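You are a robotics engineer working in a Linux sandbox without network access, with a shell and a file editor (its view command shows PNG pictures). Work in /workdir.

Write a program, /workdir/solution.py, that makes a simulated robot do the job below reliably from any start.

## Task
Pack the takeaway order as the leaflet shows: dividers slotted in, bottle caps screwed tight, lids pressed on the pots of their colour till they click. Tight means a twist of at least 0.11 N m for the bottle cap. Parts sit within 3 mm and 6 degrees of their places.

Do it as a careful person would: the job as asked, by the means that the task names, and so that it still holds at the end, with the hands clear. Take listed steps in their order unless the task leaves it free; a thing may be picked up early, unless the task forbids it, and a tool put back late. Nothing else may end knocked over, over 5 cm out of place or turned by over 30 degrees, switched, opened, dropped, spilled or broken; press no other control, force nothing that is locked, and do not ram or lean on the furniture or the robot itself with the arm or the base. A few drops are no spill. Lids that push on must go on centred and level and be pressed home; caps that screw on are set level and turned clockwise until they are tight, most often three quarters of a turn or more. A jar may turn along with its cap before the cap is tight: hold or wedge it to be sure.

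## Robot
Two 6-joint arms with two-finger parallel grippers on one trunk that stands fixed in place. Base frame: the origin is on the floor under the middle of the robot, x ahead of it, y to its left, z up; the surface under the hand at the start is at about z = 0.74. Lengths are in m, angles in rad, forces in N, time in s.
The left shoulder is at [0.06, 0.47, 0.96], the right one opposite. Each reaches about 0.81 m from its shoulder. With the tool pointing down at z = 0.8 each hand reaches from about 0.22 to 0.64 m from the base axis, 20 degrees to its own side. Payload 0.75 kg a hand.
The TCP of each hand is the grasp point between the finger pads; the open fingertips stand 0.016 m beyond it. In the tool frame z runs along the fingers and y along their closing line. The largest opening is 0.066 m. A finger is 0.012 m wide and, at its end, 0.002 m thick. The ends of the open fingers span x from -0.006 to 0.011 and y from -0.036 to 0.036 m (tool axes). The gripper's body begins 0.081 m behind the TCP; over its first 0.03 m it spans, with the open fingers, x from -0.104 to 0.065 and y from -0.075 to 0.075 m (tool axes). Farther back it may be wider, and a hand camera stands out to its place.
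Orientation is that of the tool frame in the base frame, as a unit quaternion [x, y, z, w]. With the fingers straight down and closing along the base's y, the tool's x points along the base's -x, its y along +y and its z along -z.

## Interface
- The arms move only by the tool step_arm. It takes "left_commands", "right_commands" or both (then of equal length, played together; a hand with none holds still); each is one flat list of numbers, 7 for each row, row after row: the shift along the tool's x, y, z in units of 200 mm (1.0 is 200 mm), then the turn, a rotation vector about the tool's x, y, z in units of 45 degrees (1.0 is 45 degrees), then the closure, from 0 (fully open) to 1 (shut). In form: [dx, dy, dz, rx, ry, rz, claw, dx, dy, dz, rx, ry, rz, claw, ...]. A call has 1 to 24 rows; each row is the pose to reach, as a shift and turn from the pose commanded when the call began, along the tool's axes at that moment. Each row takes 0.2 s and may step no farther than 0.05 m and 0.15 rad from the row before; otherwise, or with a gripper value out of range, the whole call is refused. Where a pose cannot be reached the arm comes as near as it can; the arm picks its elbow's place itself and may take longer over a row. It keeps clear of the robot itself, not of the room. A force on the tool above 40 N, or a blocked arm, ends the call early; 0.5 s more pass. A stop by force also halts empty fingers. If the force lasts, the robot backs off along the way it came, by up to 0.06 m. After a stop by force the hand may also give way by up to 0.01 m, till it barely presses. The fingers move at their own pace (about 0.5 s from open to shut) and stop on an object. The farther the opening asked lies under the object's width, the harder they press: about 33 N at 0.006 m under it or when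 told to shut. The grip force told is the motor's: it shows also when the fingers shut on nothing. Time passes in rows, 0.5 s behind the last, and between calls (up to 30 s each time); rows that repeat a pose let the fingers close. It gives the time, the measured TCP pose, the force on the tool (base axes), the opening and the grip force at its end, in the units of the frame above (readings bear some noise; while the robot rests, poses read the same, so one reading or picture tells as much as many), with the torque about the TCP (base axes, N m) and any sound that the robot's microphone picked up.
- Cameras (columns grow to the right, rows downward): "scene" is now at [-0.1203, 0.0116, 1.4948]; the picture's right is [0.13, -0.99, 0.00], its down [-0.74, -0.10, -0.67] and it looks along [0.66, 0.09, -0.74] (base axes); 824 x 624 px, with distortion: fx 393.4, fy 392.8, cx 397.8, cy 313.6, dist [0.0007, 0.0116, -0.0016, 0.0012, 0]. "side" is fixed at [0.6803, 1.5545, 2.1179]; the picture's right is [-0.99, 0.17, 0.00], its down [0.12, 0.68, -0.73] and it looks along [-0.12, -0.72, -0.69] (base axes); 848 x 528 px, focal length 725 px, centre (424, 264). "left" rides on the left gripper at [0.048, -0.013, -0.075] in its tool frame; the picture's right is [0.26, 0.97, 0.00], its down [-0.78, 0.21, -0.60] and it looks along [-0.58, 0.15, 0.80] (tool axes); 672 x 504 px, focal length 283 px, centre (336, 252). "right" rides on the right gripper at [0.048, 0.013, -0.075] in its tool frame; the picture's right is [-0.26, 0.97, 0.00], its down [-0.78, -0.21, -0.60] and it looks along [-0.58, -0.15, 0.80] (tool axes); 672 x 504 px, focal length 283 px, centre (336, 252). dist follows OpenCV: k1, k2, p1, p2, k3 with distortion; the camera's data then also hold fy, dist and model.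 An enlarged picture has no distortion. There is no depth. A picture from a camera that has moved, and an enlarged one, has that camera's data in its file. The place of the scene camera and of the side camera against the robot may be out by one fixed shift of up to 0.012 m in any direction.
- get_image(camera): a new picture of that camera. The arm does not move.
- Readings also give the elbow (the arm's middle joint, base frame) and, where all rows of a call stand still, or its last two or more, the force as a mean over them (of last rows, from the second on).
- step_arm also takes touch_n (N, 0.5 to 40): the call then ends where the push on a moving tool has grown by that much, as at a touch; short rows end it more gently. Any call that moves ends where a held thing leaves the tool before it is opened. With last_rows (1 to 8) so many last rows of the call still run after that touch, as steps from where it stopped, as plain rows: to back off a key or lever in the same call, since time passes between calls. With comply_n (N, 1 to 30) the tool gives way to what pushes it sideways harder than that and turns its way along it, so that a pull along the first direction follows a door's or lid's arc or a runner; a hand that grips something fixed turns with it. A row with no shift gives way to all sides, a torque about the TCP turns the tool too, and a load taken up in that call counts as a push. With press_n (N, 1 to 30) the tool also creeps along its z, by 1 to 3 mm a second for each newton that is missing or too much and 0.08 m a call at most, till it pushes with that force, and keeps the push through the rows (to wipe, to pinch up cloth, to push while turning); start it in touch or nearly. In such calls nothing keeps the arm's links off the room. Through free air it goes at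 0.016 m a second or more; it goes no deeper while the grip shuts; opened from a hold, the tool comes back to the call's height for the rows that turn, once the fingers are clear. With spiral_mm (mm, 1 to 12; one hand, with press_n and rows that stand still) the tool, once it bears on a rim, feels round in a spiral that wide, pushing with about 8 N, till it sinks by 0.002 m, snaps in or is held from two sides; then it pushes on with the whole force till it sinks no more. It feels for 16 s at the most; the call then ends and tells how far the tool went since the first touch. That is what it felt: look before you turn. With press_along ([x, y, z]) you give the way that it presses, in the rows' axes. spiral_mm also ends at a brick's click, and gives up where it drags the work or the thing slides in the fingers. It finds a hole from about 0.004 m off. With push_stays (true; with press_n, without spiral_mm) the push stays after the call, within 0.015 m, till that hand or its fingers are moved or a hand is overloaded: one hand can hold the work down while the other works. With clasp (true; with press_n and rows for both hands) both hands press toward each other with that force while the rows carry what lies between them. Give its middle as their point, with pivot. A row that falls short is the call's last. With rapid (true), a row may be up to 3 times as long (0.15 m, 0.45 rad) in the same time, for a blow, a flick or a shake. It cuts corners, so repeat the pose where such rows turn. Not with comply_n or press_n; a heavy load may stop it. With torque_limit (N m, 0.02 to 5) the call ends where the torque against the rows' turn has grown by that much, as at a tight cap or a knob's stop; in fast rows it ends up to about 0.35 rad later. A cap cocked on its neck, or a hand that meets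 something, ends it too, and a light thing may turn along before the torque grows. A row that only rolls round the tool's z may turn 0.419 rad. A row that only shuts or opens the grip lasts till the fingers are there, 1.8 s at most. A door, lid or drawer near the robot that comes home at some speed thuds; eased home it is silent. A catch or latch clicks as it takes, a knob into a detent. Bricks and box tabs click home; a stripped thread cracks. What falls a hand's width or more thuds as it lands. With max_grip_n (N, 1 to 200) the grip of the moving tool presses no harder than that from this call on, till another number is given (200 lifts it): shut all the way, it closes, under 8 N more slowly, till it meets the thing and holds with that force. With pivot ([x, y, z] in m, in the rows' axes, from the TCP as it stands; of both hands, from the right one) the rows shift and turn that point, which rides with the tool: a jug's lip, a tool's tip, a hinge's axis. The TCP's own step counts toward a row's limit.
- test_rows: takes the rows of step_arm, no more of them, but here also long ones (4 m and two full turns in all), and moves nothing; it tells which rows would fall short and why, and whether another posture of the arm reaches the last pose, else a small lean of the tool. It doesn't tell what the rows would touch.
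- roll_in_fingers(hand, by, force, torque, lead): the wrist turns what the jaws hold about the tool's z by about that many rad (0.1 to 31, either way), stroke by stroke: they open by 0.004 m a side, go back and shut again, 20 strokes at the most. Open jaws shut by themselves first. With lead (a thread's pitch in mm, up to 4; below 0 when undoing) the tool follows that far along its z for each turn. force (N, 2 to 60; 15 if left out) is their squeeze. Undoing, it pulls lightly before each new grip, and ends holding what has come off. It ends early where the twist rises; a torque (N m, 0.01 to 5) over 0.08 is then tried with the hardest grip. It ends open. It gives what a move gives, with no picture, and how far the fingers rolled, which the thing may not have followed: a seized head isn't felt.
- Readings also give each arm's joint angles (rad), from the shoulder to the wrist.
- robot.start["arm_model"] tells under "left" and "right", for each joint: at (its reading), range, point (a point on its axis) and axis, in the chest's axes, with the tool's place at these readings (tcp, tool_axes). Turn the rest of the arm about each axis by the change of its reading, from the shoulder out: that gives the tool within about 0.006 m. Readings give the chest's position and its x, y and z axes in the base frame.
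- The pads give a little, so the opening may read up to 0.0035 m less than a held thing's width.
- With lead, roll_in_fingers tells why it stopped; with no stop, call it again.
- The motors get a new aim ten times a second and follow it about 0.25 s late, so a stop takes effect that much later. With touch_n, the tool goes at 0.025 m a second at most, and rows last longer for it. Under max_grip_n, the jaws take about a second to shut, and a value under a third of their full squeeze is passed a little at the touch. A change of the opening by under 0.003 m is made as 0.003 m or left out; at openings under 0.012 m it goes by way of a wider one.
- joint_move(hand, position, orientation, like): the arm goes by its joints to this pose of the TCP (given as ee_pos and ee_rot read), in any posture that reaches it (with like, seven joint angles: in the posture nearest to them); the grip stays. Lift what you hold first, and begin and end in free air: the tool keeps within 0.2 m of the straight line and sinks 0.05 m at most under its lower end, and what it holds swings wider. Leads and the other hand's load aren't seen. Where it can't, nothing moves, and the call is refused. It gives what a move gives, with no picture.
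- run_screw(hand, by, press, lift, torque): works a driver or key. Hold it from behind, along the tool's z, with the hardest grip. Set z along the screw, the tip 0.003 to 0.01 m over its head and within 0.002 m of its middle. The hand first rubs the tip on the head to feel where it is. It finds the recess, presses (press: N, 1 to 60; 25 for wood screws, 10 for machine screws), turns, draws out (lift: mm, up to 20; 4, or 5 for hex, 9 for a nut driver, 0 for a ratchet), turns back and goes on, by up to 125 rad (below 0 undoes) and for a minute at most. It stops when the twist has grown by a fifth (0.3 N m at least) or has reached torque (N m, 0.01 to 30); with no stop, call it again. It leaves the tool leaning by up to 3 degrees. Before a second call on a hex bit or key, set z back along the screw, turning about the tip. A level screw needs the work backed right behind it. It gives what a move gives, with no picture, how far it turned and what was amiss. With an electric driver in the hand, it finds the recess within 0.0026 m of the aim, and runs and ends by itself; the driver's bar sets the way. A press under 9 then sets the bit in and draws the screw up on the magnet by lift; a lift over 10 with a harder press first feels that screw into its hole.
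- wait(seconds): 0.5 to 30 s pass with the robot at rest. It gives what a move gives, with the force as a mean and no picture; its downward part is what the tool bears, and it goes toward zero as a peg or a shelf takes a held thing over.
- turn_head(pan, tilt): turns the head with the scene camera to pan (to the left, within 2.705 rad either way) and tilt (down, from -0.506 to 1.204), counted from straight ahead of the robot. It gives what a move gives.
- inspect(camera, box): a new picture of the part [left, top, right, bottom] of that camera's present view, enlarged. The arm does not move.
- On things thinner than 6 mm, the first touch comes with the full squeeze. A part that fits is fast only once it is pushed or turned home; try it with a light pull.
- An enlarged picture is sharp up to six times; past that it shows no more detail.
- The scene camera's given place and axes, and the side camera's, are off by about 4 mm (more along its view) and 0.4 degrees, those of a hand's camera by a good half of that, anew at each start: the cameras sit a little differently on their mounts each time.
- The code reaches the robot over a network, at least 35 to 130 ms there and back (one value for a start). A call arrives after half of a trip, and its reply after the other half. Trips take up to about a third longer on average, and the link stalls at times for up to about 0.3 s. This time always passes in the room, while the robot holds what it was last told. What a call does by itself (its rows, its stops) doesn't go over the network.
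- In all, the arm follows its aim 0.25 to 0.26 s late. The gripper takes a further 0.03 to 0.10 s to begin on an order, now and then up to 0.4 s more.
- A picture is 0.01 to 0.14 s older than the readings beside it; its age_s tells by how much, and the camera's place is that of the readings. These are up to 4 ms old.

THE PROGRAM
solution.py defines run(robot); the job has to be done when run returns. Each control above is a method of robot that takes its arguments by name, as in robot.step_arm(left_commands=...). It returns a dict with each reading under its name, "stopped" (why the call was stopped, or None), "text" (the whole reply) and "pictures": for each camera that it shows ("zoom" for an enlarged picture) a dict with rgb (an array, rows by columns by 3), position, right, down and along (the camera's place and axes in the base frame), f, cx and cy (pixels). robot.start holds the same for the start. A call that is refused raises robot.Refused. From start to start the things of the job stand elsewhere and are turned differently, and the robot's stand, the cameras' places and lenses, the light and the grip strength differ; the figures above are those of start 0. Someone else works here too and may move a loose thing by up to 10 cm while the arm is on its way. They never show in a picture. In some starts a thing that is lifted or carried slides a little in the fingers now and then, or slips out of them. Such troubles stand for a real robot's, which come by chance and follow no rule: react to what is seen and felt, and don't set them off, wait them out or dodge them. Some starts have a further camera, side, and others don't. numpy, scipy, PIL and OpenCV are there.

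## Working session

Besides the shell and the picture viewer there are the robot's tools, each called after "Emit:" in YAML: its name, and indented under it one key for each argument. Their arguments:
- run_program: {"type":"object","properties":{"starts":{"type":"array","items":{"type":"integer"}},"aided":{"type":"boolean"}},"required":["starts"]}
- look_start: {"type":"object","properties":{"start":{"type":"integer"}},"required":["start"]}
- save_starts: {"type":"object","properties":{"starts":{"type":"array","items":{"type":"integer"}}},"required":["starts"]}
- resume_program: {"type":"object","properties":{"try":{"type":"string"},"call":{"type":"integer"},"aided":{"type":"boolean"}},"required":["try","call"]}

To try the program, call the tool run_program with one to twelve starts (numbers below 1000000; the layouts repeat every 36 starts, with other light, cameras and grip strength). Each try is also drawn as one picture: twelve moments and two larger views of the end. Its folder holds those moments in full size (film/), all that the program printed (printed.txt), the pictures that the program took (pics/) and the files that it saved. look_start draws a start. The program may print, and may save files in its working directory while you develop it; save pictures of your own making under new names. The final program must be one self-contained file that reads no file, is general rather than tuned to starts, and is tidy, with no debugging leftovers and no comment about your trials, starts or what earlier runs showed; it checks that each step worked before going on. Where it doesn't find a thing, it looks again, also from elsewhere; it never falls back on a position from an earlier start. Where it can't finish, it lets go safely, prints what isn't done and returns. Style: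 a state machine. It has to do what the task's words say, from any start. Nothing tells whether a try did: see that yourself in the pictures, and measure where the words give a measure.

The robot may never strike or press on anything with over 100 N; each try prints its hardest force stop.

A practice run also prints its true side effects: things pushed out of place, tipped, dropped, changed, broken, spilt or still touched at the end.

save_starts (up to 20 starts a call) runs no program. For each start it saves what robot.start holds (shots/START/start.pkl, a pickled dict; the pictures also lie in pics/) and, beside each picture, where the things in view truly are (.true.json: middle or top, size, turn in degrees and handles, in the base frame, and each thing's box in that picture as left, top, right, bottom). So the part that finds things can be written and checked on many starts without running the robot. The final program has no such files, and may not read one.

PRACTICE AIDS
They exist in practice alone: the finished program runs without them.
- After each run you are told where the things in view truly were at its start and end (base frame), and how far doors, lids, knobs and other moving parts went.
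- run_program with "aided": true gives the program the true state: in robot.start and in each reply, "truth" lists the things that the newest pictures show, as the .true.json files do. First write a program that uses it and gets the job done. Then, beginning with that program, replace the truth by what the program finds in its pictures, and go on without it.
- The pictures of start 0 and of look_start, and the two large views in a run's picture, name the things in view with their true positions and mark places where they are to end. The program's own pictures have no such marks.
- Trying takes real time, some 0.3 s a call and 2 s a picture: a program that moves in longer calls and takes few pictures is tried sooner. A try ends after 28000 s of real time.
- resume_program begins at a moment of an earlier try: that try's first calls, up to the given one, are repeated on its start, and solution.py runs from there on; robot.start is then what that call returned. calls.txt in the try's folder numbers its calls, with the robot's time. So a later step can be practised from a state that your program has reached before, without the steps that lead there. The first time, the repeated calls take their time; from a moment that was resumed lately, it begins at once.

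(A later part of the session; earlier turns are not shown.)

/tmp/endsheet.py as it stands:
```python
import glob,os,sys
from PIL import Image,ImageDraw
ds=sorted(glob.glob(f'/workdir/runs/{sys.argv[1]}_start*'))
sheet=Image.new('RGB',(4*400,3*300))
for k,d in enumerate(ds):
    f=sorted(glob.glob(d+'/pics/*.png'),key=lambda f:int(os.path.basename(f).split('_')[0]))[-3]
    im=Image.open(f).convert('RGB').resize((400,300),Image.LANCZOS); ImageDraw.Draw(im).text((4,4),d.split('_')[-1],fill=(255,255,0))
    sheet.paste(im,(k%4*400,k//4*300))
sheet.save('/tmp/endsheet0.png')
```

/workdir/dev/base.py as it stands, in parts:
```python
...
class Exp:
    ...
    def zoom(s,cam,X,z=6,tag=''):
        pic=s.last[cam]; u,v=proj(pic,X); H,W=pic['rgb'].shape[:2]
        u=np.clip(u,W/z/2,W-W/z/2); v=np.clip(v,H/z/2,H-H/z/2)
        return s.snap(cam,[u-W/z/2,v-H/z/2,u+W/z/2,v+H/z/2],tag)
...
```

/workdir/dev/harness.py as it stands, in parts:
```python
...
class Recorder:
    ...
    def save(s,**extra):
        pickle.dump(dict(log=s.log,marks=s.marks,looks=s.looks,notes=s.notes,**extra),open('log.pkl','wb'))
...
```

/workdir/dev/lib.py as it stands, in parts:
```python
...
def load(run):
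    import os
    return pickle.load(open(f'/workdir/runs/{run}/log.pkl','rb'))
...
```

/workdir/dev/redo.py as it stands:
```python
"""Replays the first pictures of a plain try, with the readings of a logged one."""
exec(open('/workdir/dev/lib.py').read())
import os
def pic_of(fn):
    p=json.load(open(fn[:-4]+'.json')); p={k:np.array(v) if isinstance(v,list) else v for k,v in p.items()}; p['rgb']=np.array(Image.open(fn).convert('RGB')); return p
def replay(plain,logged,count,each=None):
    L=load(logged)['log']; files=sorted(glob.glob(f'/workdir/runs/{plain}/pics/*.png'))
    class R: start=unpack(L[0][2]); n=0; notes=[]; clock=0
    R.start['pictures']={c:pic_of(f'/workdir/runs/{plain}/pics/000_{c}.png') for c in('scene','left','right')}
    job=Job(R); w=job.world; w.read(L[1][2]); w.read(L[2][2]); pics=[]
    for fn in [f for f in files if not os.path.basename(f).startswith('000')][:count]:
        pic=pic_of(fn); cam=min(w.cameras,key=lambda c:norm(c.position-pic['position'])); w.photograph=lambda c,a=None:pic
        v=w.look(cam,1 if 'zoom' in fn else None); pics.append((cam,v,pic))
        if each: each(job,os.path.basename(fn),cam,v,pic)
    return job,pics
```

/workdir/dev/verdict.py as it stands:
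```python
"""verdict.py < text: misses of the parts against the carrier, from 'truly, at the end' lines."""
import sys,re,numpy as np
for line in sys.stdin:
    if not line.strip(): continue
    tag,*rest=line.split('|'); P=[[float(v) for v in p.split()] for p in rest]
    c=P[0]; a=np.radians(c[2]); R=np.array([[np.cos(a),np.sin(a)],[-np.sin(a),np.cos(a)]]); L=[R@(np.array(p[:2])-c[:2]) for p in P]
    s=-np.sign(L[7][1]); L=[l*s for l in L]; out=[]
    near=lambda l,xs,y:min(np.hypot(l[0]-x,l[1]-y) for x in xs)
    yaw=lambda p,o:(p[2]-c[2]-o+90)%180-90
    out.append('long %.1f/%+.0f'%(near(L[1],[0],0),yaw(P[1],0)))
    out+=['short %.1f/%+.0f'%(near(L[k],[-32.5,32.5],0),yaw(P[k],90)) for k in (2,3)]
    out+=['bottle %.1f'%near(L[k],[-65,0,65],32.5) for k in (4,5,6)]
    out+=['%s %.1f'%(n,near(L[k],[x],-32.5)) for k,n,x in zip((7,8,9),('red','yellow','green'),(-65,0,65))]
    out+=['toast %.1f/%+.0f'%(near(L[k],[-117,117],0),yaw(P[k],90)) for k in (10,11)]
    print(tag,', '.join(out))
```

View /tmp/endsheet0.png

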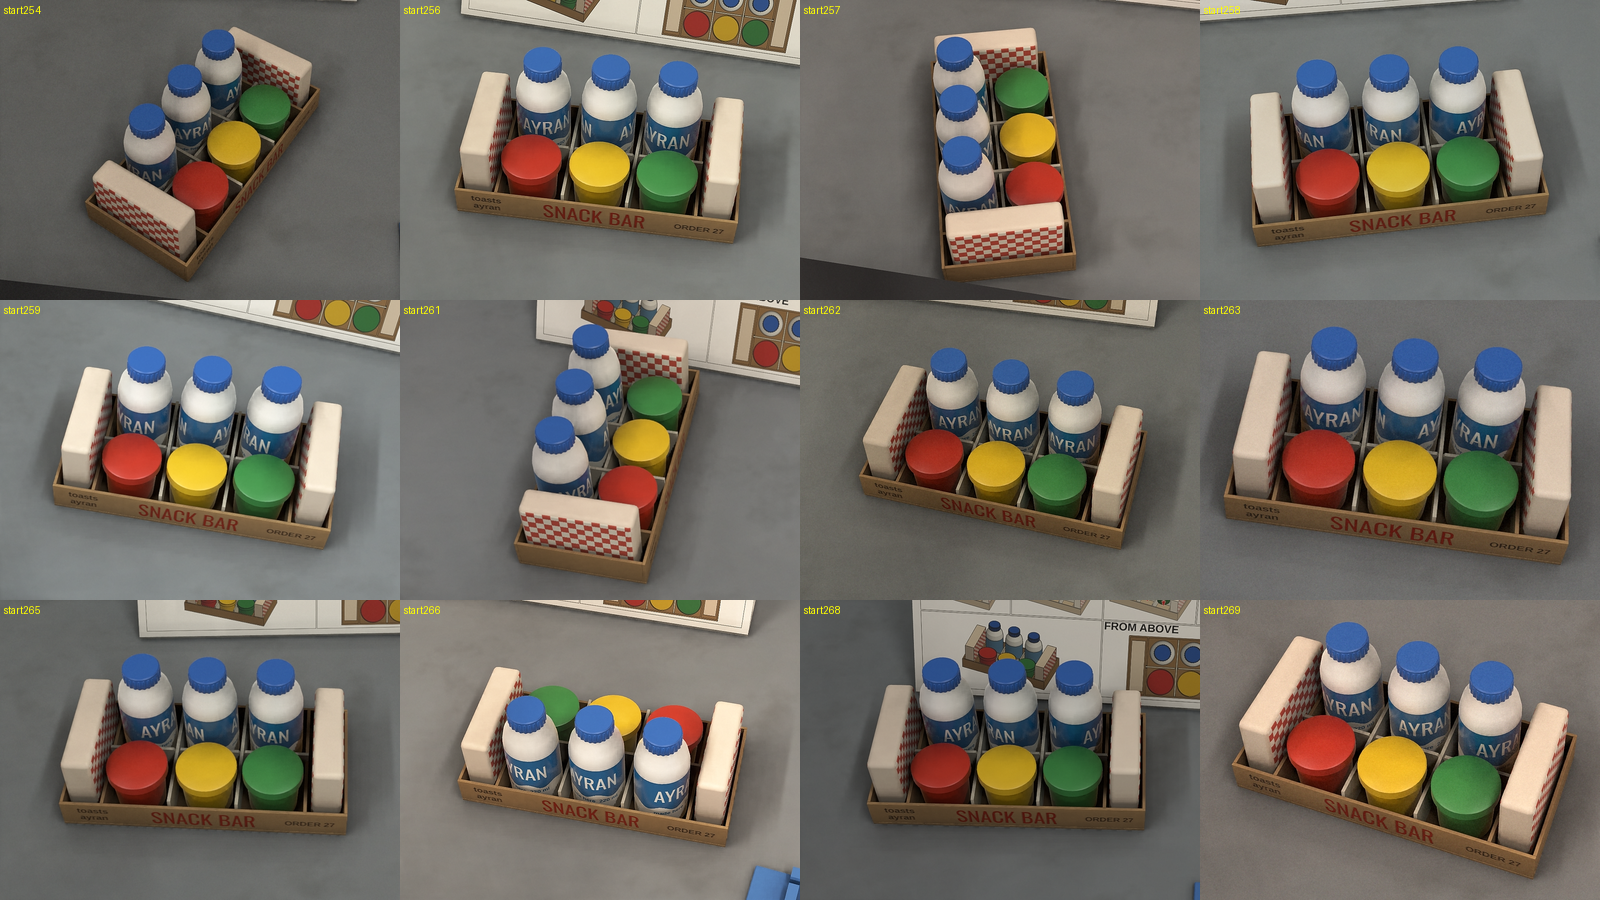

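Emit:
run_program:
  starts: [306,307,308,309,310,311,312,313,314,317,318,319]

```text
start 306: the program ran to its end; ended at 1461 s after 1100 calls; force stops 0; side effects: none; picture: runs/044_start306/film.png
truly, at the start (base frame, m): takeaway carrier middle [0.402, 0.116, 0.757], turned -88.0 degrees; long divider middle [0.375, -0.219, 0.766], turned -90.0 degrees; short divider middle [0.295, -0.219, 0.766], turned -90.0 degrees; short divider middle [0.335, -0.219, 0.766], turned -90.0 degrees; ayran bottle middle [0.265, 0.171, 0.8], turned 128.0 degrees; ayran bottle middle [0.557, 0.211, 0.8], turned 126.0 degrees; ayran bottle middle [0.268, 0.431, 0.8], turned -164.0 degrees; relish pot middle [0.516, -0.299, 0.766], turned -88.0 degrees; mustard pot middle [0.517, -0.215, 0.766], turned -55.0 degrees; herb dip pot middle [0.556, 0.08, 0.766], turned -99.0 degrees; wrapped toast middle [0.453, 0.365, 0.78], turned 122.0 degrees; wrapped toast middle [0.266, 0.305, 0.78], turned -79.0 degrees; bottle cap middle [0.535, 0.355, 0.747], turned 94.0 degrees; bottle cap middle [0.352, 0.488, 0.747], turned -138.0 degrees; bottle cap middle [0.363, 0.578, 0.747], turned -13.0 degrees; red pot lid middle [0.546, -0.077, 0.745], turned -43.0 degrees
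truly, at the end (base frame, m): takeaway carrier middle [0.401, 0.118, 0.757], turned -90.0 degrees; long divider middle [0.401, 0.118, 0.762], turned 90.0 degrees; short divider middle [0.402, 0.151, 0.762], turned 0.0 degrees; short divider middle [0.401, 0.085, 0.762], turned 180.0 degrees; ayran bottle middle [0.435, 0.182, 0.803], turned 114.0 degrees; ayran bottle middle [0.434, 0.052, 0.803], turned 61.0 degrees; ayran bottle middle [0.434, 0.118, 0.803], turned 117.0 degrees; relish pot middle [0.369, 0.185, 0.769], turned 56.0 degrees; mustard pot middle [0.369, 0.118, 0.769], turned -32.0 degrees; herb dip pot middle [0.368, 0.053, 0.769], turned -100.0 degrees; wrapped toast middle [0.402, 0.0, 0.783], turned -180.0 degrees; wrapped toast middle [0.401, 0.235, 0.783], turned 0.0 degrees; bottle cap middle [0.434, 0.052, 0.859], turned -161.0 degrees; bottle cap middle [0.435, 0.182, 0.859], turned -1.0 degrees; bottle cap middle [0.434, 0.118, 0.859], turned 79.0 degrees; red pot lid middle [0.369, 0.185, 0.793], turned -43.0 degrees
choose: no hand can get at the short divider
approach: the yellow lid is not where it was
The order is packed.

start 307: the program ran to its end; ended at 1125 s after 874 calls; force stops 0; side effects: none; picture: runs/044_start307/film.png
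truly, at the start (base frame, m): takeaway carrier middle [0.36, 0.129, 0.757], turned -8.0 degrees; long divider middle [0.316, -0.098, 0.766], turned -93.0 degrees; short divider middle [0.237, -0.094, 0.766], turned -93.0 degrees; short divider middle [0.277, -0.096, 0.766], turned -93.0 degrees; ayran bottle middle [0.581, 0.32, 0.8], turned -165.0 degrees; ayran bottle middle [0.249, 0.367, 0.8], turned -4.0 degrees; ayran bottle middle [0.386, 0.41, 0.8], turned 3.0 degrees; relish pot middle [0.597, -0.066, 0.766], turned -86.0 degrees; mustard pot middle [0.487, -0.329, 0.766], turned 13.0 degrees; herb dip pot middle [0.66, -0.158, 0.766], turned -116.0 degrees; wrapped toast middle [0.288, 0.602, 0.78], turned -152.0 degrees; wrapped toast middle [0.393, 0.67, 0.78], turned 99.0 degrees; bottle cap middle [0.381, 0.256, 0.747], turned 27.0 degrees; bottle cap middle [0.271, 0.281, 0.747], turned -30.0 degrees; bottle cap middle [0.491, 0.606, 0.747], turned 142.0 degrees; red pot lid middle [0.496, -0.212, 0.745], turned 31.0 degrees
truly, at the end (base frame, m): takeaway carrier middle [0.359, 0.136, 0.757], turned -8.0 degrees; long divider middle [0.359, 0.136, 0.762], turned -8.0 degrees; short divider middle [0.391, 0.131, 0.762], turned -98.0 degrees; short divider middle [0.327, 0.141, 0.762], turned -98.0 degrees; ayran bottle middle [0.429, 0.158, 0.803], turned 153.0 degrees; ayran bottle middle [0.365, 0.167, 0.803], turned -25.0 degrees; ayran bottle middle [0.299, 0.177, 0.803], turned -55.0 degrees; relish pot middle [0.29, 0.113, 0.769], turned -7.0 degrees; mustard pot middle [0.354, 0.104, 0.769], turned 56.0 degrees; herb dip pot middle [0.418, 0.094, 0.769], turned -117.0 degrees; wrapped toast middle [0.474, 0.118, 0.783], turned 81.0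 degrees; wrapped toast middle [0.244, 0.155, 0.783], turned -99.0 degrees; bottle cap middle [0.299, 0.177, 0.859], turned 91.0 degrees; bottle cap middle [0.365, 0.167, 0.859], turned -139.0 degrees; bottle cap middle [0.429, 0.158, 0.859], turned -116.0 degrees; red pot lid middle [0.29, 0.113, 0.793], turned 142.0 degrees
The order is packed.

start 308: the program ran to its end; ended at 1280 s after 945 calls; force stops 0; side effects: none; picture: runs/044_start308/film.png
truly, at the start (base frame, m): takeaway carrier middle [0.454, 0.182, 0.757], turned -1.0 degrees; long divider middle [0.322, -0.2, 0.766], turned -85.0 degrees; short divider middle [0.242, -0.207, 0.766], turned -85.0 degrees; short divider middle [0.282, -0.203, 0.766], turned -85.0 degrees; ayran bottle middle [0.326, 0.587, 0.8], turned -4.0 degrees; ayran bottle middle [0.316, 0.378, 0.8], turned -89.0 degrees; ayran bottle middle [0.611, 0.532, 0.8], turned 155.0 degrees; relish pot middle [0.478, -0.11, 0.766], turned -173.0 degrees; mustard pot middle [0.387, 0.044, 0.766], turned 83.0 degrees; herb dip pot middle [0.488, 0.027, 0.766], turned -121.0 degrees; wrapped toast middle [0.3, 0.003, 0.78], turned 109.0 degrees; wrapped toast middle [0.312, 0.464, 0.78], turned -7.0 degrees; bottle cap middle [0.394, 0.314, 0.747], turned 104.0 degrees; bottle cap middle [0.48, 0.313, 0.747], turned -47.0 degrees; bottle cap middle [0.504, 0.463, 0.747], turned 102.0 degrees; red pot lid middle [0.641, -0.403, 0.745], turned 146.0 degrees
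truly, at the end (base frame, m): takeaway carrier middle [0.453, 0.191, 0.757], turned -1.0 degrees; long divider middle [0.453, 0.191, 0.762], turned -1.0 degrees; short divider middle [0.485, 0.19, 0.762], turned -91.0 degrees; short divider middle [0.421, 0.192, 0.762], turned -91.0 degrees; ayran bottle middle [0.388, 0.224, 0.803], turned -103.0 degrees; ayran bottle middle [0.519, 0.222, 0.803], turned -113.0 degrees; ayran bottle middle [0.453, 0.224, 0.803], turned 95.0 degrees; relish pot middle [0.386, 0.16, 0.769], turned -121.0 degrees; mustard pot middle [0.452, 0.159, 0.769], turned 126.0 degrees; herb dip pot middle [0.517, 0.158, 0.769], turned -33.0 degrees; wrapped toast middle [0.569, 0.187, 0.783], turned 89.0 degrees; wrapped toast middle [0.336, 0.193, 0.783], turned -91.0 degrees; bottle cap middle [0.388, 0.224, 0.859], turned 146.0 degrees; bottle cap middle [0.453, 0.224, 0.859], turned 21.0 degrees; bottle cap middle [0.519, 0.222, 0.859], turned -114.0 degrees; red pot lid middle [0.386, 0.16, 0.793], turned 146.0 degrees
The order is packed.

start 309: the program ran to its end; ended at 1220 s after 950 calls; force stops 0; side effects: none; picture: runs/044_start309/film.png
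truly, at the start (base frame, m): takeaway carrier middle [0.423, 0.3, 0.757], turned 90.0 degrees; long divider middle [0.314, -0.144, 0.766], turned -97.0 degrees; short divider middle [0.235, -0.134, 0.766], turned -97.0 degrees; short divider middle [0.275, -0.139, 0.766], turned -97.0 degrees; ayran bottle middle [0.54, 0.221, 0.8], turned 9.0 degrees; ayran bottle middle [0.589, 0.526, 0.8], turned -151.0 degrees; ayran bottle middle [0.575, 0.406, 0.8], turned -20.0 degrees; relish pot middle [0.512, -0.125, 0.766], turned -143.0 degrees; mustard pot middle [0.313, 0.053, 0.766], turned 72.0 degrees; herb dip pot middle [0.415, -0.06, 0.766], turned -90.0 degrees; wrapped toast middle [0.454, 0.677, 0.78], turned -88.0 degrees; wrapped toast middle [0.342, 0.529, 0.78], turned -98.0 degrees; bottle cap middle [0.274, 0.246, 0.747], turned 91.0 degrees; bottle cap middle [0.269, 0.709, 0.747], turned -34.0 degrees; bottle cap middle [0.504, 0.52, 0.747], turned 119.0 degrees; red pot lid middle [0.544, 0.103, 0.745], turned -104.0 degrees
truly, at the end (base frame, m): takeaway carrier middle [0.416, 0.301, 0.757], turned 90.0 degrees; long divider middle [0.416, 0.301, 0.762], turned -90.0 degrees; short divider middle [0.416, 0.269, 0.762], turned 0.0 degrees; short divider middle [0.416, 0.333, 0.762], turned 0.0 degrees; ayran bottle middle [0.384, 0.367, 0.803], turned -59.0 degrees; ayran bottle middle [0.383, 0.236, 0.803], turned 107.0 degrees; ayran bottle middle [0.384, 0.301, 0.803], turned -105.0 degrees; relish pot middle [0.449, 0.236, 0.769], turned 58.0 degrees; mustard pot middle [0.449, 0.301, 0.769], turned 178.0 degrees; herb dip pot middle [0.449, 0.367, 0.769], turned 104.0 degrees; wrapped toast middle [0.415, 0.184, 0.783], turned 180.0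 degrees; wrapped toast middle [0.415, 0.417, 0.783], turned 180.0 degrees; bottle cap middle [0.383, 0.236, 0.859], turned -123.0 degrees; bottle cap middle [0.384, 0.301, 0.859], turned 34.0 degrees; bottle cap middle [0.384, 0.367, 0.859], turned -121.0 degrees; red pot lid middle [0.449, 0.236, 0.793], turned 158.0 degrees
The order is packed.

start 310: the program ran to its end; ended at 1410 s after 1087 calls; force stops 0; side effects: none; picture: runs/044_start310/film.png
truly, at the start (base frame, m): takeaway carrier middle [0.32, 0.091, 0.757], turned -91.0 degrees; long divider middle [0.32, -0.244, 0.766], turned -90.0 degrees; short divider middle [0.24, -0.244, 0.766], turned -90.0 degrees; short divider middle [0.28, -0.244, 0.766], turned -90.0 degrees; ayran bottle middle [0.457, 0.144, 0.8], turned 166.0 degrees; ayran bottle middle [0.517, 0.013, 0.8], turned -18.0 degrees; ayran bottle middle [0.547, 0.23, 0.8], turned 14.0 degrees; relish pot middle [0.408, -0.119, 0.766], turned 128.0 degrees; mustard pot middle [0.514, -0.096, 0.766], turned 169.0 degrees; herb dip pot middle [0.417, -0.409, 0.766], turned 88.0 degrees; wrapped toast middle [0.441, 0.297, 0.78], turned 25.0 degrees; wrapped toast middle [0.578, 0.339, 0.78], turned 180.0 degrees; bottle cap middle [0.32, 0.517, 0.747], turned -176.0 degrees; bottle cap middle [0.251, 0.275, 0.747], turned -67.0 degrees; bottle cap middle [0.471, 0.399, 0.747], turned -124.0 degrees; red pot lid middle [0.392, -0.271, 0.745], turned 59.0 degrees
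truly, at the end (base frame, m): takeaway carrier middle [0.315, 0.092, 0.757], turned -92.0 degrees; long divider middle [0.315, 0.092, 0.762], turned -92.0 degrees; short divider middle [0.314, 0.059, 0.762], turned 178.0 degrees; short divider middle [0.316, 0.125, 0.762], turned -3.0 degrees; ayran bottle middle [0.285, 0.158, 0.803], turned 41.0 degrees; ayran bottle middle [0.28, 0.028, 0.803], turned -115.0 degrees; ayran bottle middle [0.283, 0.093, 0.803], turned 179.0 degrees; relish pot middle [0.345, 0.024, 0.769], turned 33.0 degrees; mustard pot middle [0.347, 0.091, 0.769], turned -135.0 degrees; herb dip pot middle [0.35, 0.155, 0.769], turned -83.0 degrees; wrapped toast middle [0.318, 0.209, 0.783], turned -2.0 degrees; wrapped toast middle [0.311, -0.025, 0.783], turned 178.0 degrees; bottle cap middle [0.283, 0.093, 0.859], turned 119.0 degrees; bottle cap middle [0.285, 0.158, 0.859], turned -90.0 degrees; bottle cap middle [0.28, 0.028, 0.859], turned -67.0 degrees; red pot lid middle [0.345, 0.024, 0.793], turned 28.0 degrees
approach: the short divider is not where it was
approach: the short divider is not where it was
approach: the green lid is not where it was
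The order is packed.

start 311: the program ran to its end; ended at 1300 s after 1000 calls; force stops 0; side effects: none; picture: runs/044_start311/film.png
truly, at the start (base frame, m): takeaway carrier middle [0.454, 0.143, 0.757], turned -88.0 degrees; long divider middle [0.33, -0.045, 0.766], turned -93.0 degrees; short divider middle [0.251, -0.042, 0.766], turned -93.0 degrees; short divider middle [0.291, -0.044, 0.766], turned -93.0 degrees; ayran bottle middle [0.255, 0.089, 0.8], turned 85.0 degrees; ayran bottle middle [0.39, 0.592, 0.8], turned -150.0 degrees; ayran bottle middle [0.662, 0.417, 0.8], turned 21.0 degrees; relish pot middle [0.486, -0.339, 0.766], turned -173.0 degrees; mustard pot middle [0.596, 0.104, 0.766], turned -152.0 degrees; herb dip pot middle [0.427, -0.209, 0.766], turned -174.0 degrees; wrapped toast middle [0.451, 0.356, 0.78], turned 43.0 degrees; wrapped toast middle [0.682, 0.515, 0.78], turned 163.0 degrees; bottle cap middle [0.554, 0.36, 0.747], turned -76.0 degrees; bottle cap middle [0.326, 0.357, 0.747], turned 163.0 degrees; bottle cap middle [0.312, 0.51, 0.747], turned 147.0 degrees; red pot lid middle [0.52, -0.127, 0.745], turned 59.0 degrees
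truly, at the end (base frame, m): takeaway carrier middle [0.453, 0.141, 0.757], turned -91.0 degrees; long divider middle [0.453, 0.14, 0.762], turned -91.0 degrees; short divider middle [0.454, 0.172, 0.762], turned -1.0 degrees; short divider middle [0.453, 0.108, 0.762], turned -1.0 degrees; ayran bottle middle [0.486, 0.139, 0.803], turned 96.0 degrees; ayran bottle middle [0.486, 0.075, 0.803], turned 82.0 degrees; ayran bottle middle [0.487, 0.206, 0.803], turned -69.0 degrees; relish pot middle [0.422, 0.206, 0.769], turned -35.0 degrees; mustard pot middle [0.42, 0.141, 0.769], turned -147.0 degrees; herb dip pot middle [0.42, 0.076, 0.769], turned -136.0 degrees; wrapped toast middle [0.456, 0.257, 0.783], turned -1.0 degrees; wrapped toast middle [0.452, 0.023, 0.783], turned 179.0 degrees; bottle cap middle [0.486, 0.075, 0.859], turned 11.0 degrees; bottle cap middle [0.486, 0.139, 0.859], turned -43.0 degrees; bottle cap middle [0.487, 0.206, 0.859], turned -90.0 degrees; red pot lid middle [0.422, 0.206, 0.793], turned 146.0 degrees
The order is packed.

start 312: the program ran to its end; ended at 1254 s after 996 calls; force stops 0; side effects: none; picture: runs/044_start312/film.png
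truly, at the start (base frame, m): takeaway carrier middle [0.468, 0.241, 0.757], turned 11.0 degrees; long divider middle [0.328, -0.223, 0.766], turned -98.0 degrees; short divider middle [0.249, -0.212, 0.766], turned -98.0 degrees; short divider middle [0.289, -0.217, 0.766], turned -98.0 degrees; ayran bottle middle [0.443, 0.047, 0.8], turned -157.0 degrees; ayran bottle middle [0.723, 0.369, 0.8], turned -28.0 degrees; ayran bottle middle [0.577, 0.53, 0.8], turned -50.0 degrees; relish pot middle [0.588, -0.29, 0.766], turned -57.0 degrees; mustard pot middle [0.444, -0.063, 0.766], turned 125.0 degrees; herb dip pot middle [0.501, -0.297, 0.766], turned 86.0 degrees; wrapped toast middle [0.415, 0.414, 0.78], turned -154.0 degrees; wrapped toast middle [0.272, 0.444, 0.78], turned -33.0 degrees; bottle cap middle [0.392, 0.511, 0.747], turned 125.0 degrees; bottle cap middle [0.505, 0.628, 0.747], turned -87.0 degrees; bottle cap middle [0.267, 0.193, 0.747], turned 130.0 degrees; red pot lid middle [0.547, 0.025, 0.745], turned 86.0 degrees
truly, at the end (base frame, m): takeaway carrier middle [0.463, 0.246, 0.757], turned 12.0 degrees; long divider middle [0.463, 0.246, 0.762], turned 12.0 degrees; short divider middle [0.431, 0.239, 0.762], turned -79.0 degrees; short divider middle [0.495, 0.252, 0.762], turned -77.0 degrees; ayran bottle middle [0.457, 0.278, 0.803], turned -128.0 degrees; ayran bottle middle [0.521, 0.29, 0.803], turned -10.0 degrees; ayran bottle middle [0.393, 0.266, 0.803], turned -77.0 degrees; relish pot middle [0.405, 0.2, 0.769], turned 69.0 degrees; mustard pot middle [0.469, 0.215, 0.769], turned -126.0 degrees; herb dip pot middle [0.533, 0.227, 0.769], turned -117.0 degrees; wrapped toast middle [0.347, 0.222, 0.783], turned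 102.0 degrees; wrapped toast middle [0.577, 0.269, 0.783], turned -78.0 degrees; bottle cap middle [0.393, 0.266, 0.859], turned -90.0 degrees; bottle cap middle [0.457, 0.278, 0.859], turned 30.0 degrees; bottle cap middle [0.521, 0.29, 0.859], turned -65.0 degrees; red pot lid middle [0.405, 0.2, 0.793], turned -91.0 degrees
The order is packed.

start 313: the program ran to its end; ended at 1220 s after 891 calls; force stops 0; side effects: none; picture: runs/044_start313/film.png
truly, at the start (base frame, m): takeaway carrier middle [0.455, 0.142, 0.757], turned -93.0 degrees; long divider middle [0.326, -0.124, 0.766], turned -103.0 degrees; short divider middle [0.249, -0.105, 0.766], turned -103.0 degrees; short divider middle [0.287, -0.115, 0.766], turned -103.0 degrees; ayran bottle middle [0.282, 0.465, 0.8], turned -43.0 degrees; ayran bottle middle [0.487, 0.416, 0.8], turned 177.0 degrees; ayran bottle middle [0.577, 0.568, 0.8], turned -126.0 degrees; relish pot middle [0.591, -0.311, 0.766], turned 146.0 degrees; mustard pot middle [0.582, 0.168, 0.766], turned 20.0 degrees; herb dip pot middle [0.664, -0.098, 0.766], turned -106.0 degrees; wrapped toast middle [0.292, 0.26, 0.78], turned -89.0 degrees; wrapped toast middle [0.392, 0.534, 0.78], turned 96.0 degrees; bottle cap middle [0.396, 0.333, 0.747], turned 163.0 degrees; bottle cap middle [0.431, 0.66, 0.747], turned -97.0 degrees; bottle cap middle [0.413, 0.415, 0.747], turned -73.0 degrees; red pot lid middle [0.465, -0.238, 0.745], turned -171.0 degrees
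truly, at the end (base frame, m): takeaway carrier middle [0.444, 0.142, 0.757], turned -93.0 degrees; long divider middle [0.444, 0.142, 0.762], turned -93.0 degrees; short divider middle [0.443, 0.11, 0.762], turned -2.0 degrees; short divider middle [0.446, 0.175, 0.762], turned -3.0 degrees; ayran bottle middle [0.474, 0.076, 0.803], turned -144.0 degrees; ayran bottle middle [0.477, 0.141, 0.803], turned 112.0 degrees; ayran bottle middle [0.481, 0.206, 0.803], turned 104.0 degrees; relish pot middle [0.415, 0.21, 0.769], turned -78.0 degrees; mustard pot middle [0.412, 0.143, 0.769], turned 35.0 degrees; herb dip pot middle [0.408, 0.08, 0.769], turned -38.0 degrees; wrapped toast middle [0.438, 0.025, 0.783], turned -3.0 degrees; wrapped toast middle [0.449, 0.259, 0.783], turned -3.0 degrees; bottle cap middle [0.481, 0.206, 0.859], turned -66.0 degrees; bottle cap middle [0.474, 0.076, 0.859], turned -26.0 degrees; bottle cap middle [0.477, 0.141, 0.859], turned 66.0 degrees; red pot lid middle [0.415, 0.21, 0.793], turned 165.0 degrees
approach: the red pot is not where it was
The order is packed.

start 314: the program ran to its end; ended at 1143 s after 956 calls; force stops 0; side effects: none; picture: runs/044_start314/film.png
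truly, at the start (base frame, m): takeaway carrier middle [0.42, 0.01, 0.757], turned 174.0 degrees; long divider middle [0.341, -0.189, 0.766], turned -88.0 degrees; short divider middle [0.261, -0.193, 0.766], turned -88.0 degrees; short divider middle [0.301, -0.191, 0.766], turned -88.0 degrees; ayran bottle middle [0.252, 0.285, 0.8], turned -18.0 degrees; ayran bottle middle [0.611, 0.418, 0.8], turned 18.0 degrees; ayran bottle middle [0.51, 0.454, 0.8], turned -60.0 degrees; relish pot middle [0.535, -0.251, 0.766], turned 107.0 degrees; mustard pot middle [0.649, -0.137, 0.766], turned 30.0 degrees; herb dip pot middle [0.468, -0.422, 0.766], turned -94.0 degrees; wrapped toast middle [0.378, 0.413, 0.78], turned 153.0 degrees; wrapped toast middle [0.395, 0.556, 0.78], turned 40.0 degrees; bottle cap middle [0.409, 0.229, 0.747], turned -92.0 degrees; bottle cap middle [0.345, 0.202, 0.747], turned 101.0 degrees; bottle cap middle [0.417, 0.29, 0.747], turned -167.0 degrees; red pot lid middle [0.442, -0.142, 0.745], turned -128.0 degrees
truly, at the end (base frame, m): takeaway carrier middle [0.421, 0.003, 0.757], turned 174.0 degrees; long divider middle [0.421, 0.004, 0.762], turned -6.0 degrees; short divider middle [0.453, 0.0, 0.762], turned -95.0 degrees; short divider middle [0.389, 0.007, 0.762], turned -95.0 degrees; ayran bottle middle [0.36, 0.043, 0.803], turned -46.0 degrees; ayran bottle middle [0.424, 0.035, 0.803], turned -73.0 degrees; ayran bottle middle [0.49, 0.03, 0.803], turned -147.0 degrees; relish pot middle [0.352, -0.022, 0.769], turned 35.0 degrees; mustard pot middle [0.419, -0.028, 0.769], turned 40.0 degrees; herb dip pot middle [0.482, -0.036, 0.769], turned -85.0 degrees; wrapped toast middle [0.304, 0.015, 0.783], turned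 85.0 degrees; wrapped toast middle [0.538, -0.009, 0.783], turned -96.0 degrees; bottle cap middle [0.49, 0.03, 0.859], turned 7.0 degrees; bottle cap middle [0.36, 0.043, 0.859], turned -123.0 degrees; bottle cap middle [0.424, 0.035, 0.859], turned -58.0 degrees; red pot lid middle [0.352, -0.022, 0.793], turned 173.0 degrees
The order is packed.

start 317: the program ran to its end; ended at 1391 s after 1058 calls; force stops 0; side effects: none; picture: runs/044_start317/film.png
truly, at the start (base frame, m): takeaway carrier middle [0.435, 0.05, 0.757], turned -90.0 degrees; long divider middle [0.311, -0.251, 0.766], turned -99.0 degrees; short divider middle [0.232, -0.239, 0.766], turned -99.0 degrees; short divider middle [0.271, -0.245, 0.766], turned -99.0 degrees; ayran bottle middle [0.565, 0.038, 0.8], turned -135.0 degrees; ayran bottle middle [0.58, 0.489, 0.8], turned -88.0 degrees; ayran bottle middle [0.25, 0.358, 0.8], turned -168.0 degrees; relish pot middle [0.315, -0.427, 0.766], turned 128.0 degrees; mustard pot middle [0.653, -0.387, 0.766], turned -84.0 degrees; herb dip pot middle [0.498, -0.242, 0.766], turned -100.0 degrees; wrapped toast middle [0.288, 0.487, 0.78], turned 29.0 degrees; wrapped toast middle [0.605, 0.272, 0.78], turned 178.0 degrees; bottle cap middle [0.355, 0.376, 0.747], turned 44.0 degrees; bottle cap middle [0.302, 0.156, 0.747], turned -20.0 degrees; bottle cap middle [0.477, 0.236, 0.747], turned -5.0 degrees; red pot lid middle [0.283, 0.002, 0.745], turned -99.0 degrees
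truly, at the end (base frame, m): takeaway carrier middle [0.429, 0.05, 0.757], turned -91.0 degrees; long divider middle [0.429, 0.051, 0.762], turned 90.0 degrees; short divider middle [0.428, 0.018, 0.762], turned 0.0 degrees; short divider middle [0.429, 0.083, 0.762], turned 179.0 degrees; ayran bottle middle [0.461, 0.116, 0.803], turned 150.0 degrees; ayran bottle middle [0.459, -0.016, 0.803], turned 163.0 degrees; ayran bottle middle [0.461, 0.048, 0.803], turned 115.0 degrees; relish pot middle [0.396, 0.114, 0.769], turned 104.0 degrees; mustard pot middle [0.396, 0.051, 0.769], turned -44.0 degrees; herb dip pot middle [0.396, -0.013, 0.769], turned -18.0 degrees; wrapped toast middle [0.427, -0.066, 0.783], turned 179.0 degrees; wrapped toast middle [0.431, 0.167, 0.783], turned 179.0 degrees; bottle cap middle [0.461, 0.116, 0.859], turned 162.0 degrees; bottle cap middle [0.461, 0.048, 0.859], turned 125.0 degrees; bottle cap middle [0.459, -0.016, 0.859], turned 128.0 degrees; red pot lid middle [0.396, 0.114, 0.793], turned -170.0 degrees
The order is packed.

start 318: the program ran to its end; ended at 1280 s after 1004 calls; force stops 0; side effects: none; picture: runs/044_start318/film.png
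truly, at the start (base frame, m): takeaway carrier middle [0.42, 0.031, 0.757], turned -167.0 degrees; long divider middle [0.364, -0.256, 0.766], turned -101.0 degrees; short divider middle [0.286, -0.241, 0.766], turned -101.0 degrees; short divider middle [0.325, -0.248, 0.766], turned -101.0 degrees; ayran bottle middle [0.612, 0.243, 0.8], turned 112.0 degrees; ayran bottle middle [0.5, 0.362, 0.8], turned -25.0 degrees; ayran bottle middle [0.707, 0.362, 0.8], turned 71.0 degrees; relish pot middle [0.493, -0.225, 0.766], turned 179.0 degrees; mustard pot middle [0.552, -0.337, 0.766], turned 34.0 degrees; herb dip pot middle [0.457, -0.394, 0.766], turned 141.0 degrees; wrapped toast middle [0.544, 0.491, 0.78], turned 172.0 degrees; wrapped toast middle [0.478, 0.23, 0.78], turned 97.0 degrees; bottle cap middle [0.335, -0.117, 0.747], turned -83.0 degrees; bottle cap middle [0.422, 0.435, 0.747], turned 9.0 degrees; bottle cap middle [0.381, 0.504, 0.747], turned 163.0 degrees; red pot lid middle [0.641, -0.342, 0.745], turned 2.0 degrees
truly, at the end (base frame, m): takeaway carrier middle [0.419, 0.021, 0.757], turned -168.0 degrees; long divider middle [0.42, 0.021, 0.762], turned -168.0 degrees; short divider middle [0.452, 0.028, 0.762], turned 102.0 degrees; short divider middle [0.388, 0.014, 0.762], turned -77.0 degrees; ayran bottle middle [0.349, 0.038, 0.803], turned 111.0 degrees; ayran bottle middle [0.476, 0.066, 0.803], turned -161.0 degrees; ayran bottle middle [0.411, 0.053, 0.803], turned 51.0 degrees; relish pot middle [0.362, -0.024, 0.769], turned 112.0 degrees; mustard pot middle [0.426, -0.011, 0.769], turned 70.0 degrees; herb dip pot middle [0.49, 0.002, 0.769], turned 159.0 degrees; wrapped toast middle [0.533, 0.045, 0.783], turned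 102.0 degrees; wrapped toast middle [0.304, -0.003, 0.783], turned 102.0 degrees; bottle cap middle [0.349, 0.038, 0.859], turned 95.0 degrees; bottle cap middle [0.476, 0.066, 0.859], turned -3.0 degrees; bottle cap middle [0.411, 0.054, 0.859], turned -96.0 degrees; red pot lid middle [0.362, -0.025, 0.794], turned -152.0 degrees
The order is packed.

start 319: the program ran to its end; ended at 1269 s after 960 calls; force stops 0; side effects: none; picture: runs/044_start319/film.png
truly, at the start (base frame, m): takeaway carrier middle [0.435, 0.034, 0.757], turned -90.0 degrees; long divider middle [0.347, -0.262, 0.766], turned -90.0 degrees; short divider middle [0.267, -0.262, 0.766], turned -90.0 degrees; short divider middle [0.307, -0.262, 0.766], turned -90.0 degrees; ayran bottle middle [0.662, 0.363, 0.8], turned -162.0 degrees; ayran bottle middle [0.342, 0.312, 0.8], turned -178.0 degrees; ayran bottle middle [0.294, 0.537, 0.8], turned 70.0 degrees; relish pot middle [0.556, -0.434, 0.766], turned -140.0 degrees; mustard pot middle [0.448, -0.302, 0.766], turned -163.0 degrees; herb dip pot middle [0.563, 0.038, 0.766], turned -173.0 degrees; wrapped toast middle [0.509, 0.252, 0.78], turned 179.0 degrees; wrapped toast middle [0.527, 0.387, 0.78], turned 105.0 degrees; bottle cap middle [0.396, 0.411, 0.747], turned 15.0 degrees; bottle cap middle [0.267, 0.075, 0.747], turned 46.0 degrees; bottle cap middle [0.274, 0.4, 0.747], turned 68.0 degrees; red pot lid middle [0.566, -0.2, 0.745], turned 167.0 degrees
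truly, at the end (base frame, m): takeaway carrier middle [0.427, 0.033, 0.757], turned -90.0 degrees; long divider middle [0.427, 0.033, 0.762], turned -90.0 degrees; short divider middle [0.427, 0.001, 0.762], turned 0.0 degrees; short divider middle [0.427, 0.066, 0.762], turned 180.0 degrees; ayran bottle middle [0.459, -0.032, 0.803], turned 93.0 degrees; ayran bottle middle [0.461, 0.033, 0.803], turned 114.0 degrees; ayran bottle middle [0.461, 0.098, 0.803], turned -16.0 degrees; relish pot middle [0.396, 0.099, 0.769], turned -90.0 degrees; mustard pot middle [0.395, 0.034, 0.769], turned -141.0 degrees; herb dip pot middle [0.394, -0.032, 0.769], turned 179.0 degrees; wrapped toast middle [0.426, -0.083, 0.783], turned 0.0 degrees; wrapped toast middle [0.428, 0.15, 0.783], turned 180.0 degrees; bottle cap middle [0.461, 0.033, 0.859], turned 62.0 degrees; bottle cap middle [0.459, -0.032, 0.859], turned 126.0 degrees; bottle cap middle [0.461, 0.098, 0.859], turned 158.0 degrees; red pot lid middle [0.396, 0.099, 0.793], turned -165.0 degrees
The order is packed.
```

```bash
cd /workdir; python3 - <<'E'
import json,glob,os
for s in (257,261):
    fs=sorted(glob.glob(f'/workdir/runs/043_start{s}/pics/*zoom.json'),key=lambda f:int(os.path.basename(f).split('_')[0]))
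    print(s,[os.path.basename(f)[:-10] for f in fs if json.load(open(f))['f']<620 and json.load(open(f))['position'][2]>1.4])
E
```

```text
257 ['005', '690']
261 ['005', '846']
```

```bash
cd /workdir; python3 dev/verdict.py <<'E'
306|401 118 -90|401 118 90|402 151 0|401 85 180|435 182|434 52|434 118|369 185|369 118|368 53|402 0 -180|401 235 0
307|359 136 -8|359 136 -8|391 131 -98|327 141 -98|429 158|365 167|299 177|290 113|354 104|418 94|474 118 81|244 155 -99
308|453 191 -1|453 191 -1|485 190 -91|421 192 -91|388 224|519 222|453 224|386 160|452 159|517 158|569 187 89|336 193 -91
309|416 301 90|416 301 -90|416 269 0|416 333 0|384 367|383 236|384 301|449 236|449 301|449 367|415 184 180|415 417 180
310|315 92 -92|315 92 -92|314 59 178|316 125 -3|285 158|280 28|283 93|345 24|347 91|350 155|318 209 -2|311 -25 178
311|453 141 -91|453 140 -91|454 172 -1|453 108 -1|486 139|486 75|487 206|422 206|420 141|420 76|456 257 -1|452 23 179
312|463 246 12|463 246 12|431 239 -79|495 252 -77|457 278|521 290|393 266|405 200|469 215|533 227|347 222 102|577 269 -78
313|444 142 -93|444 142 -93|443 110 -2|446 175 -3|474 76|477 141|481 206|415 210|412 143|408 80|438 25 -3|449 259 -3
314|421 3 174|421 4 -6|453 0 -95|389 7 -95|360 43|424 35|490 30|352 -22|419 -28|482 -36|304 15 85|538 -9 -96
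317|429 50 -91|429 51 90|428 18 0|429 83 179|461 116|459 -16|461 48|396 114|396 51|396 -13|427 -66 179|431 167 179
318|419 21 -168|420 21 -168|452 28 102|388 14 -77|349 38|476 66|411 53|362 -24|426 -11|490 2|533 45 102|304 -3 102
319|427 33 -90|427 33 -90|427 1 0|427 66 180|459 -32|461 33|461 98|396 99|395 34|394 -32|426 -83 0|428 150 180
E
python3 /tmp/endsheet.py 044; cmp solution.py /tmp/final_043.py && cmp solution.py runs/044_start319/solution.py && cmp solution.py runs/043_start254/solution.py && echo same; grep -n -i -E "truth|open\(|pickle|start [0-9]|debug|TODO|sleep" solution.py | head; sed -n 1,30p solution.py; tail -32 solution.py
```

```text
306 long 0.0/+0, short 1.1/+0, short 0.5/+0, bottle 1.8, bottle 1.1, bottle 0.5, red 2.1, yellow 0.5, green 0.5, toast 1.4/+0, toast 0.0/+0
307 long 0.0/+0, short 0.5/+0, short 0.5/+0, bottle 1.6, bottle 1.9, bottle 0.3, red 0.2, yellow 0.5, green 1.1, toast 1.9/-1, toast 2.9/-1
308 long 0.0/+0, short 0.7/+0, short 0.7/+0, bottle 0.9, bottle 0.6, bottle 0.8, red 1.5, yellow 0.7, green 0.8, toast 2.2/+0, toast 0.0/+0
309 long 0.0/+0, short 0.5/+0, short 0.5/+0, bottle 1.1, bottle 0.5, bottle 0.5, red 0.5, yellow 0.5, green 1.1, toast 1.0/+0, toast 1.4/+0
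310 long 0.0/+0, short 0.5/+0, short 0.5/-1, bottle 0.2, bottle 0.3, bottle 0.5, red 1.9, yellow 0.5, green 0.9, toast 1.1/+0, toast 0.1/+0
311 long 1.0/+0, short 1.6/+0, short 0.8/+0, bottle 1.5, bottle 1.7, bottle 0.7, red 0.7, yellow 0.8, green 0.9, toast 1.4/+0, toast 1.5/+0
312 long 0.0/+0, short 0.3/-1, short 0.8/+1, bottle 0.8, bottle 1.8, bottle 1.8, red 1.4, yellow 1.1, green 0.8, toast 1.6/+0, toast 1.4/+0
313 long 0.0/+0, short 0.8/+1, short 0.6/+0, bottle 1.1, bottle 0.9, bottle 1.4, red 1.4, yellow 0.8, green 1.2, toast 0.2/+0, toast 1.1/+0
314 long 1.0/+0, short 0.5/+1, short 0.7/+1, bottle 0.9, bottle 0.5, bottle 1.8, red 1.1, yellow 1.9, green 0.3, toast 0.7/+1, toast 0.7/+0
317 long 1.0/+1, short 0.7/+1, short 0.8/+0, bottle 2.3, bottle 1.4, bottle 1.5, red 2.3, yellow 0.7, green 1.6, toast 1.0/+0, toast 0.0/+0
318 long 1.0/+0, short 1.2/+0, short 0.8/+1, bottle 1.3, bottle 0.4, bottle 1.3, red 0.4, yellow 0.3, green 1.0, toast 0.6/+0, toast 0.6/+0
319 long 0.0/+0, short 0.5/+0, short 0.5/+0, bottle 0.5, bottle 1.5, bottle 1.5, red 1.8, yellow 1.1, green 0.5, toast 1.4/+0, toast 1.0/+0
same
"""Packs the takeaway order into its carrier, in the order of the leaflet.

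Every part has a small geometric model. The edges of these models are fitted to the pictures, and one Kalman
filter keeps the poses of the parts, the cameras' mounts and the errors of the arms' joints. A planner chooses arm,
grasp and path. A state machine takes each part through find, pick, carry, set, fasten and check.
"""
import functools
import itertools
from dataclasses import dataclass, replace
from enum import Enum, auto

import cv2
import numpy as np
from numpy.linalg import inv, norm
from scipy.spatial import ConvexHull
from scipy.spatial.transform import Rotation

MM = 1e-3
DEG = np.pi / 180
TABLE = 0.74


# ---------------------------------------------------------------------------------------------------- geometry

def turn(axis, angle):
    """Rotation matrix, or a stack of them, about the x (0), y (1) or z (2) axis."""
    angle = np.asarray(angle, float)
    i, j = (axis + 1) % 3, (axis + 2) % 3
    R = np.zeros(angle.shape + (3, 3))
    R[..., axis, axis] = 1
        for arm in self.world.arms:
            arm.relax()
            if arm.held and not arm.grips:
                self.expect_fallen(arm.held)
        planner = Planner(self.world)
        move = planner.relay(planner.holder.held) if planner.holder else Move(np.inf)
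        if np.isfinite(move.cost):
            self.travel(move.arm, move.target @ move.grasp)
        return State.LET_DOWN

    def let_down(self):
        """Lowers what a hand holds to the table or onto what is in the way, lets go of it and takes the hands away."""
        for arm in self.world.arms:
            if arm.held:
                down = shift(z=TABLE - 1 * MM - arm.held.region(1)[:, 2].min()) @ arm.pose
                arm.follow(arm.joints_for(np.array(resample([arm.pose, down], 0.01, 0.1))), touch_n=20)
                arm.held.attach(None)
                self.let_go(arm, GRIPS[arm.held.kind])
            else:
                arm.grip(arm.opening + 9 * MM)
        for arm in self.world.arms:
            self.park(arm)
        return State.REPORT

    def report(self):
        undone = [slot.lack for slot in self.slots if not slot.done]
        print('Not done: ' + '; '.join(undone) + '.' if undone else 'The order is packed.')
        return State.DONE


def run(robot):
    Job(robot).run()
```

View /tmp/endsheet0.png

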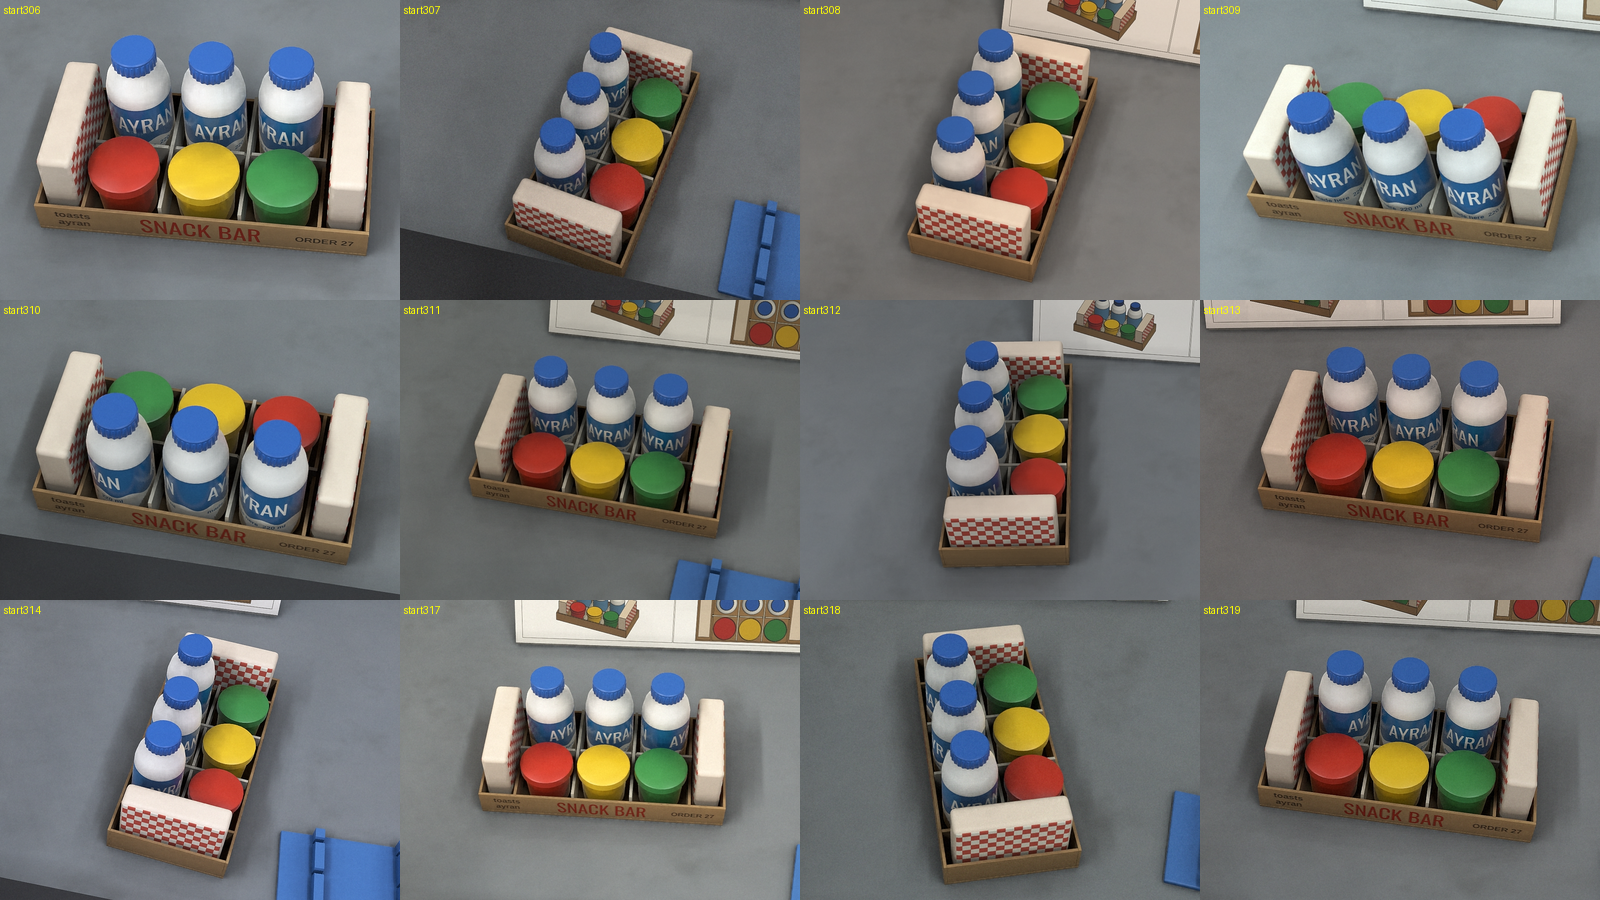

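```bash
cd /workdir; export OMP_NUM_THREADS=1 OPENBLAS_NUM_THREADS=1; python3 dev/ends.py 044_start307 2>&1 | grep -v -e Warning -e 'px=p'; python3 - <<'E'
import json,glob,os
from PIL import Image,ImageDraw
sheet=Image.new('RGB',(3*480,2*360)); k=0
for run in ('043_start261','044_start306','043_start257'):
    fs=sorted(glob.glob(f'/workdir/runs/{run}/pics/*.json'),key=lambda f:int(os.path.basename(f).split('_')[0]))
    wide=[i for i,f in enumerate(fs) if 'zoom' in f and json.load(open(f))['f']<620 and json.load(open(f))['position'][2]>1.4]
    i=wide[1]
    for r,j in enumerate((i-3,i+1)):
        im=Image.open(fs[j][:-5]+'.png').convert('RGB').resize((480,360),Image.LANCZOS); ImageDraw.Draw(im).text((4,4),run+' '+os.path.basename(fs[j]),fill=(255,255,0)); sheet.paste(im,(k*480,r*360))
    k+=1
sheet.save('/tmp/s.png')
E
```

```text
044_start307 ca 79/79 to 64/65 to 64/64 | ca 76/91 to 55/63 to 12/35 | ca 63/82 to 12/47 to 61/75
  long divider   miss 0.1 0.3 [-0.  -0.  -0.   0.2 -0.2  0.1] [0.5 0.4 1.  0.4 0.8 0.2]
  short divider  miss 0.4 0.2 [ 0.1  0.3 -0.3  0.1 -0.   0.1] [0.4 0.4 0.8 0.4 0.6 0.2]
  short divider  miss 0.1 0.2 [-0.   0.   0.1  0.1 -0.1  0.1] [0.4 0.4 0.9 0.6 0.8 0.2]
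  toast          miss 1.3 0.4 [ 1.1  0.2  0.   0.2  0.3 -0.3] [0.5 0.5 0.5 0.3 0.3 0.1]
  toast          miss 0.8 0.2 [-0.7  0.2 -0.1 -0.2  0.  -0. ] [0.6 0.5 0.5 0.3 0.2 0.1]
  bottle         miss 0.5 0.3 [-0.6 -0.5  0.  -0.3  0.2  0. ] [0.4 0.5 0.4 0.2 0.2 1. ]
  bottle         miss 1.4 0.3 [ 1.1 -1.   0.1 -0.3  0.1 -0. ] [0.4 0.5 0.4 0.2 0.2 1. ]
  bottle         miss 0.8 0.2 [ 0.6 -0.6  0.1 -0.2  0.1 -0. ] [0.5 0.6 0.4 0.3 0.3 1. ]
  red pot        miss 0.9 0.3 [ 0.4 -0.8  0.1  0.1 -0.2  0.1] [0.4 0.5 0.4 0.3 0.3 0.9]
  yellow pot     miss 0.2 0.2 [ 0.  -0.3  0.  -0.1 -0.2  0.2] [0.4 0.5 0.4 0.3 0.3 1. ]
  green pot      miss 0.6 0.2 [-0.2 -0.4 -0.1  0.2  0.   0.1] [0.5 0.6 0.4 0.3 0.3 1. ]
```

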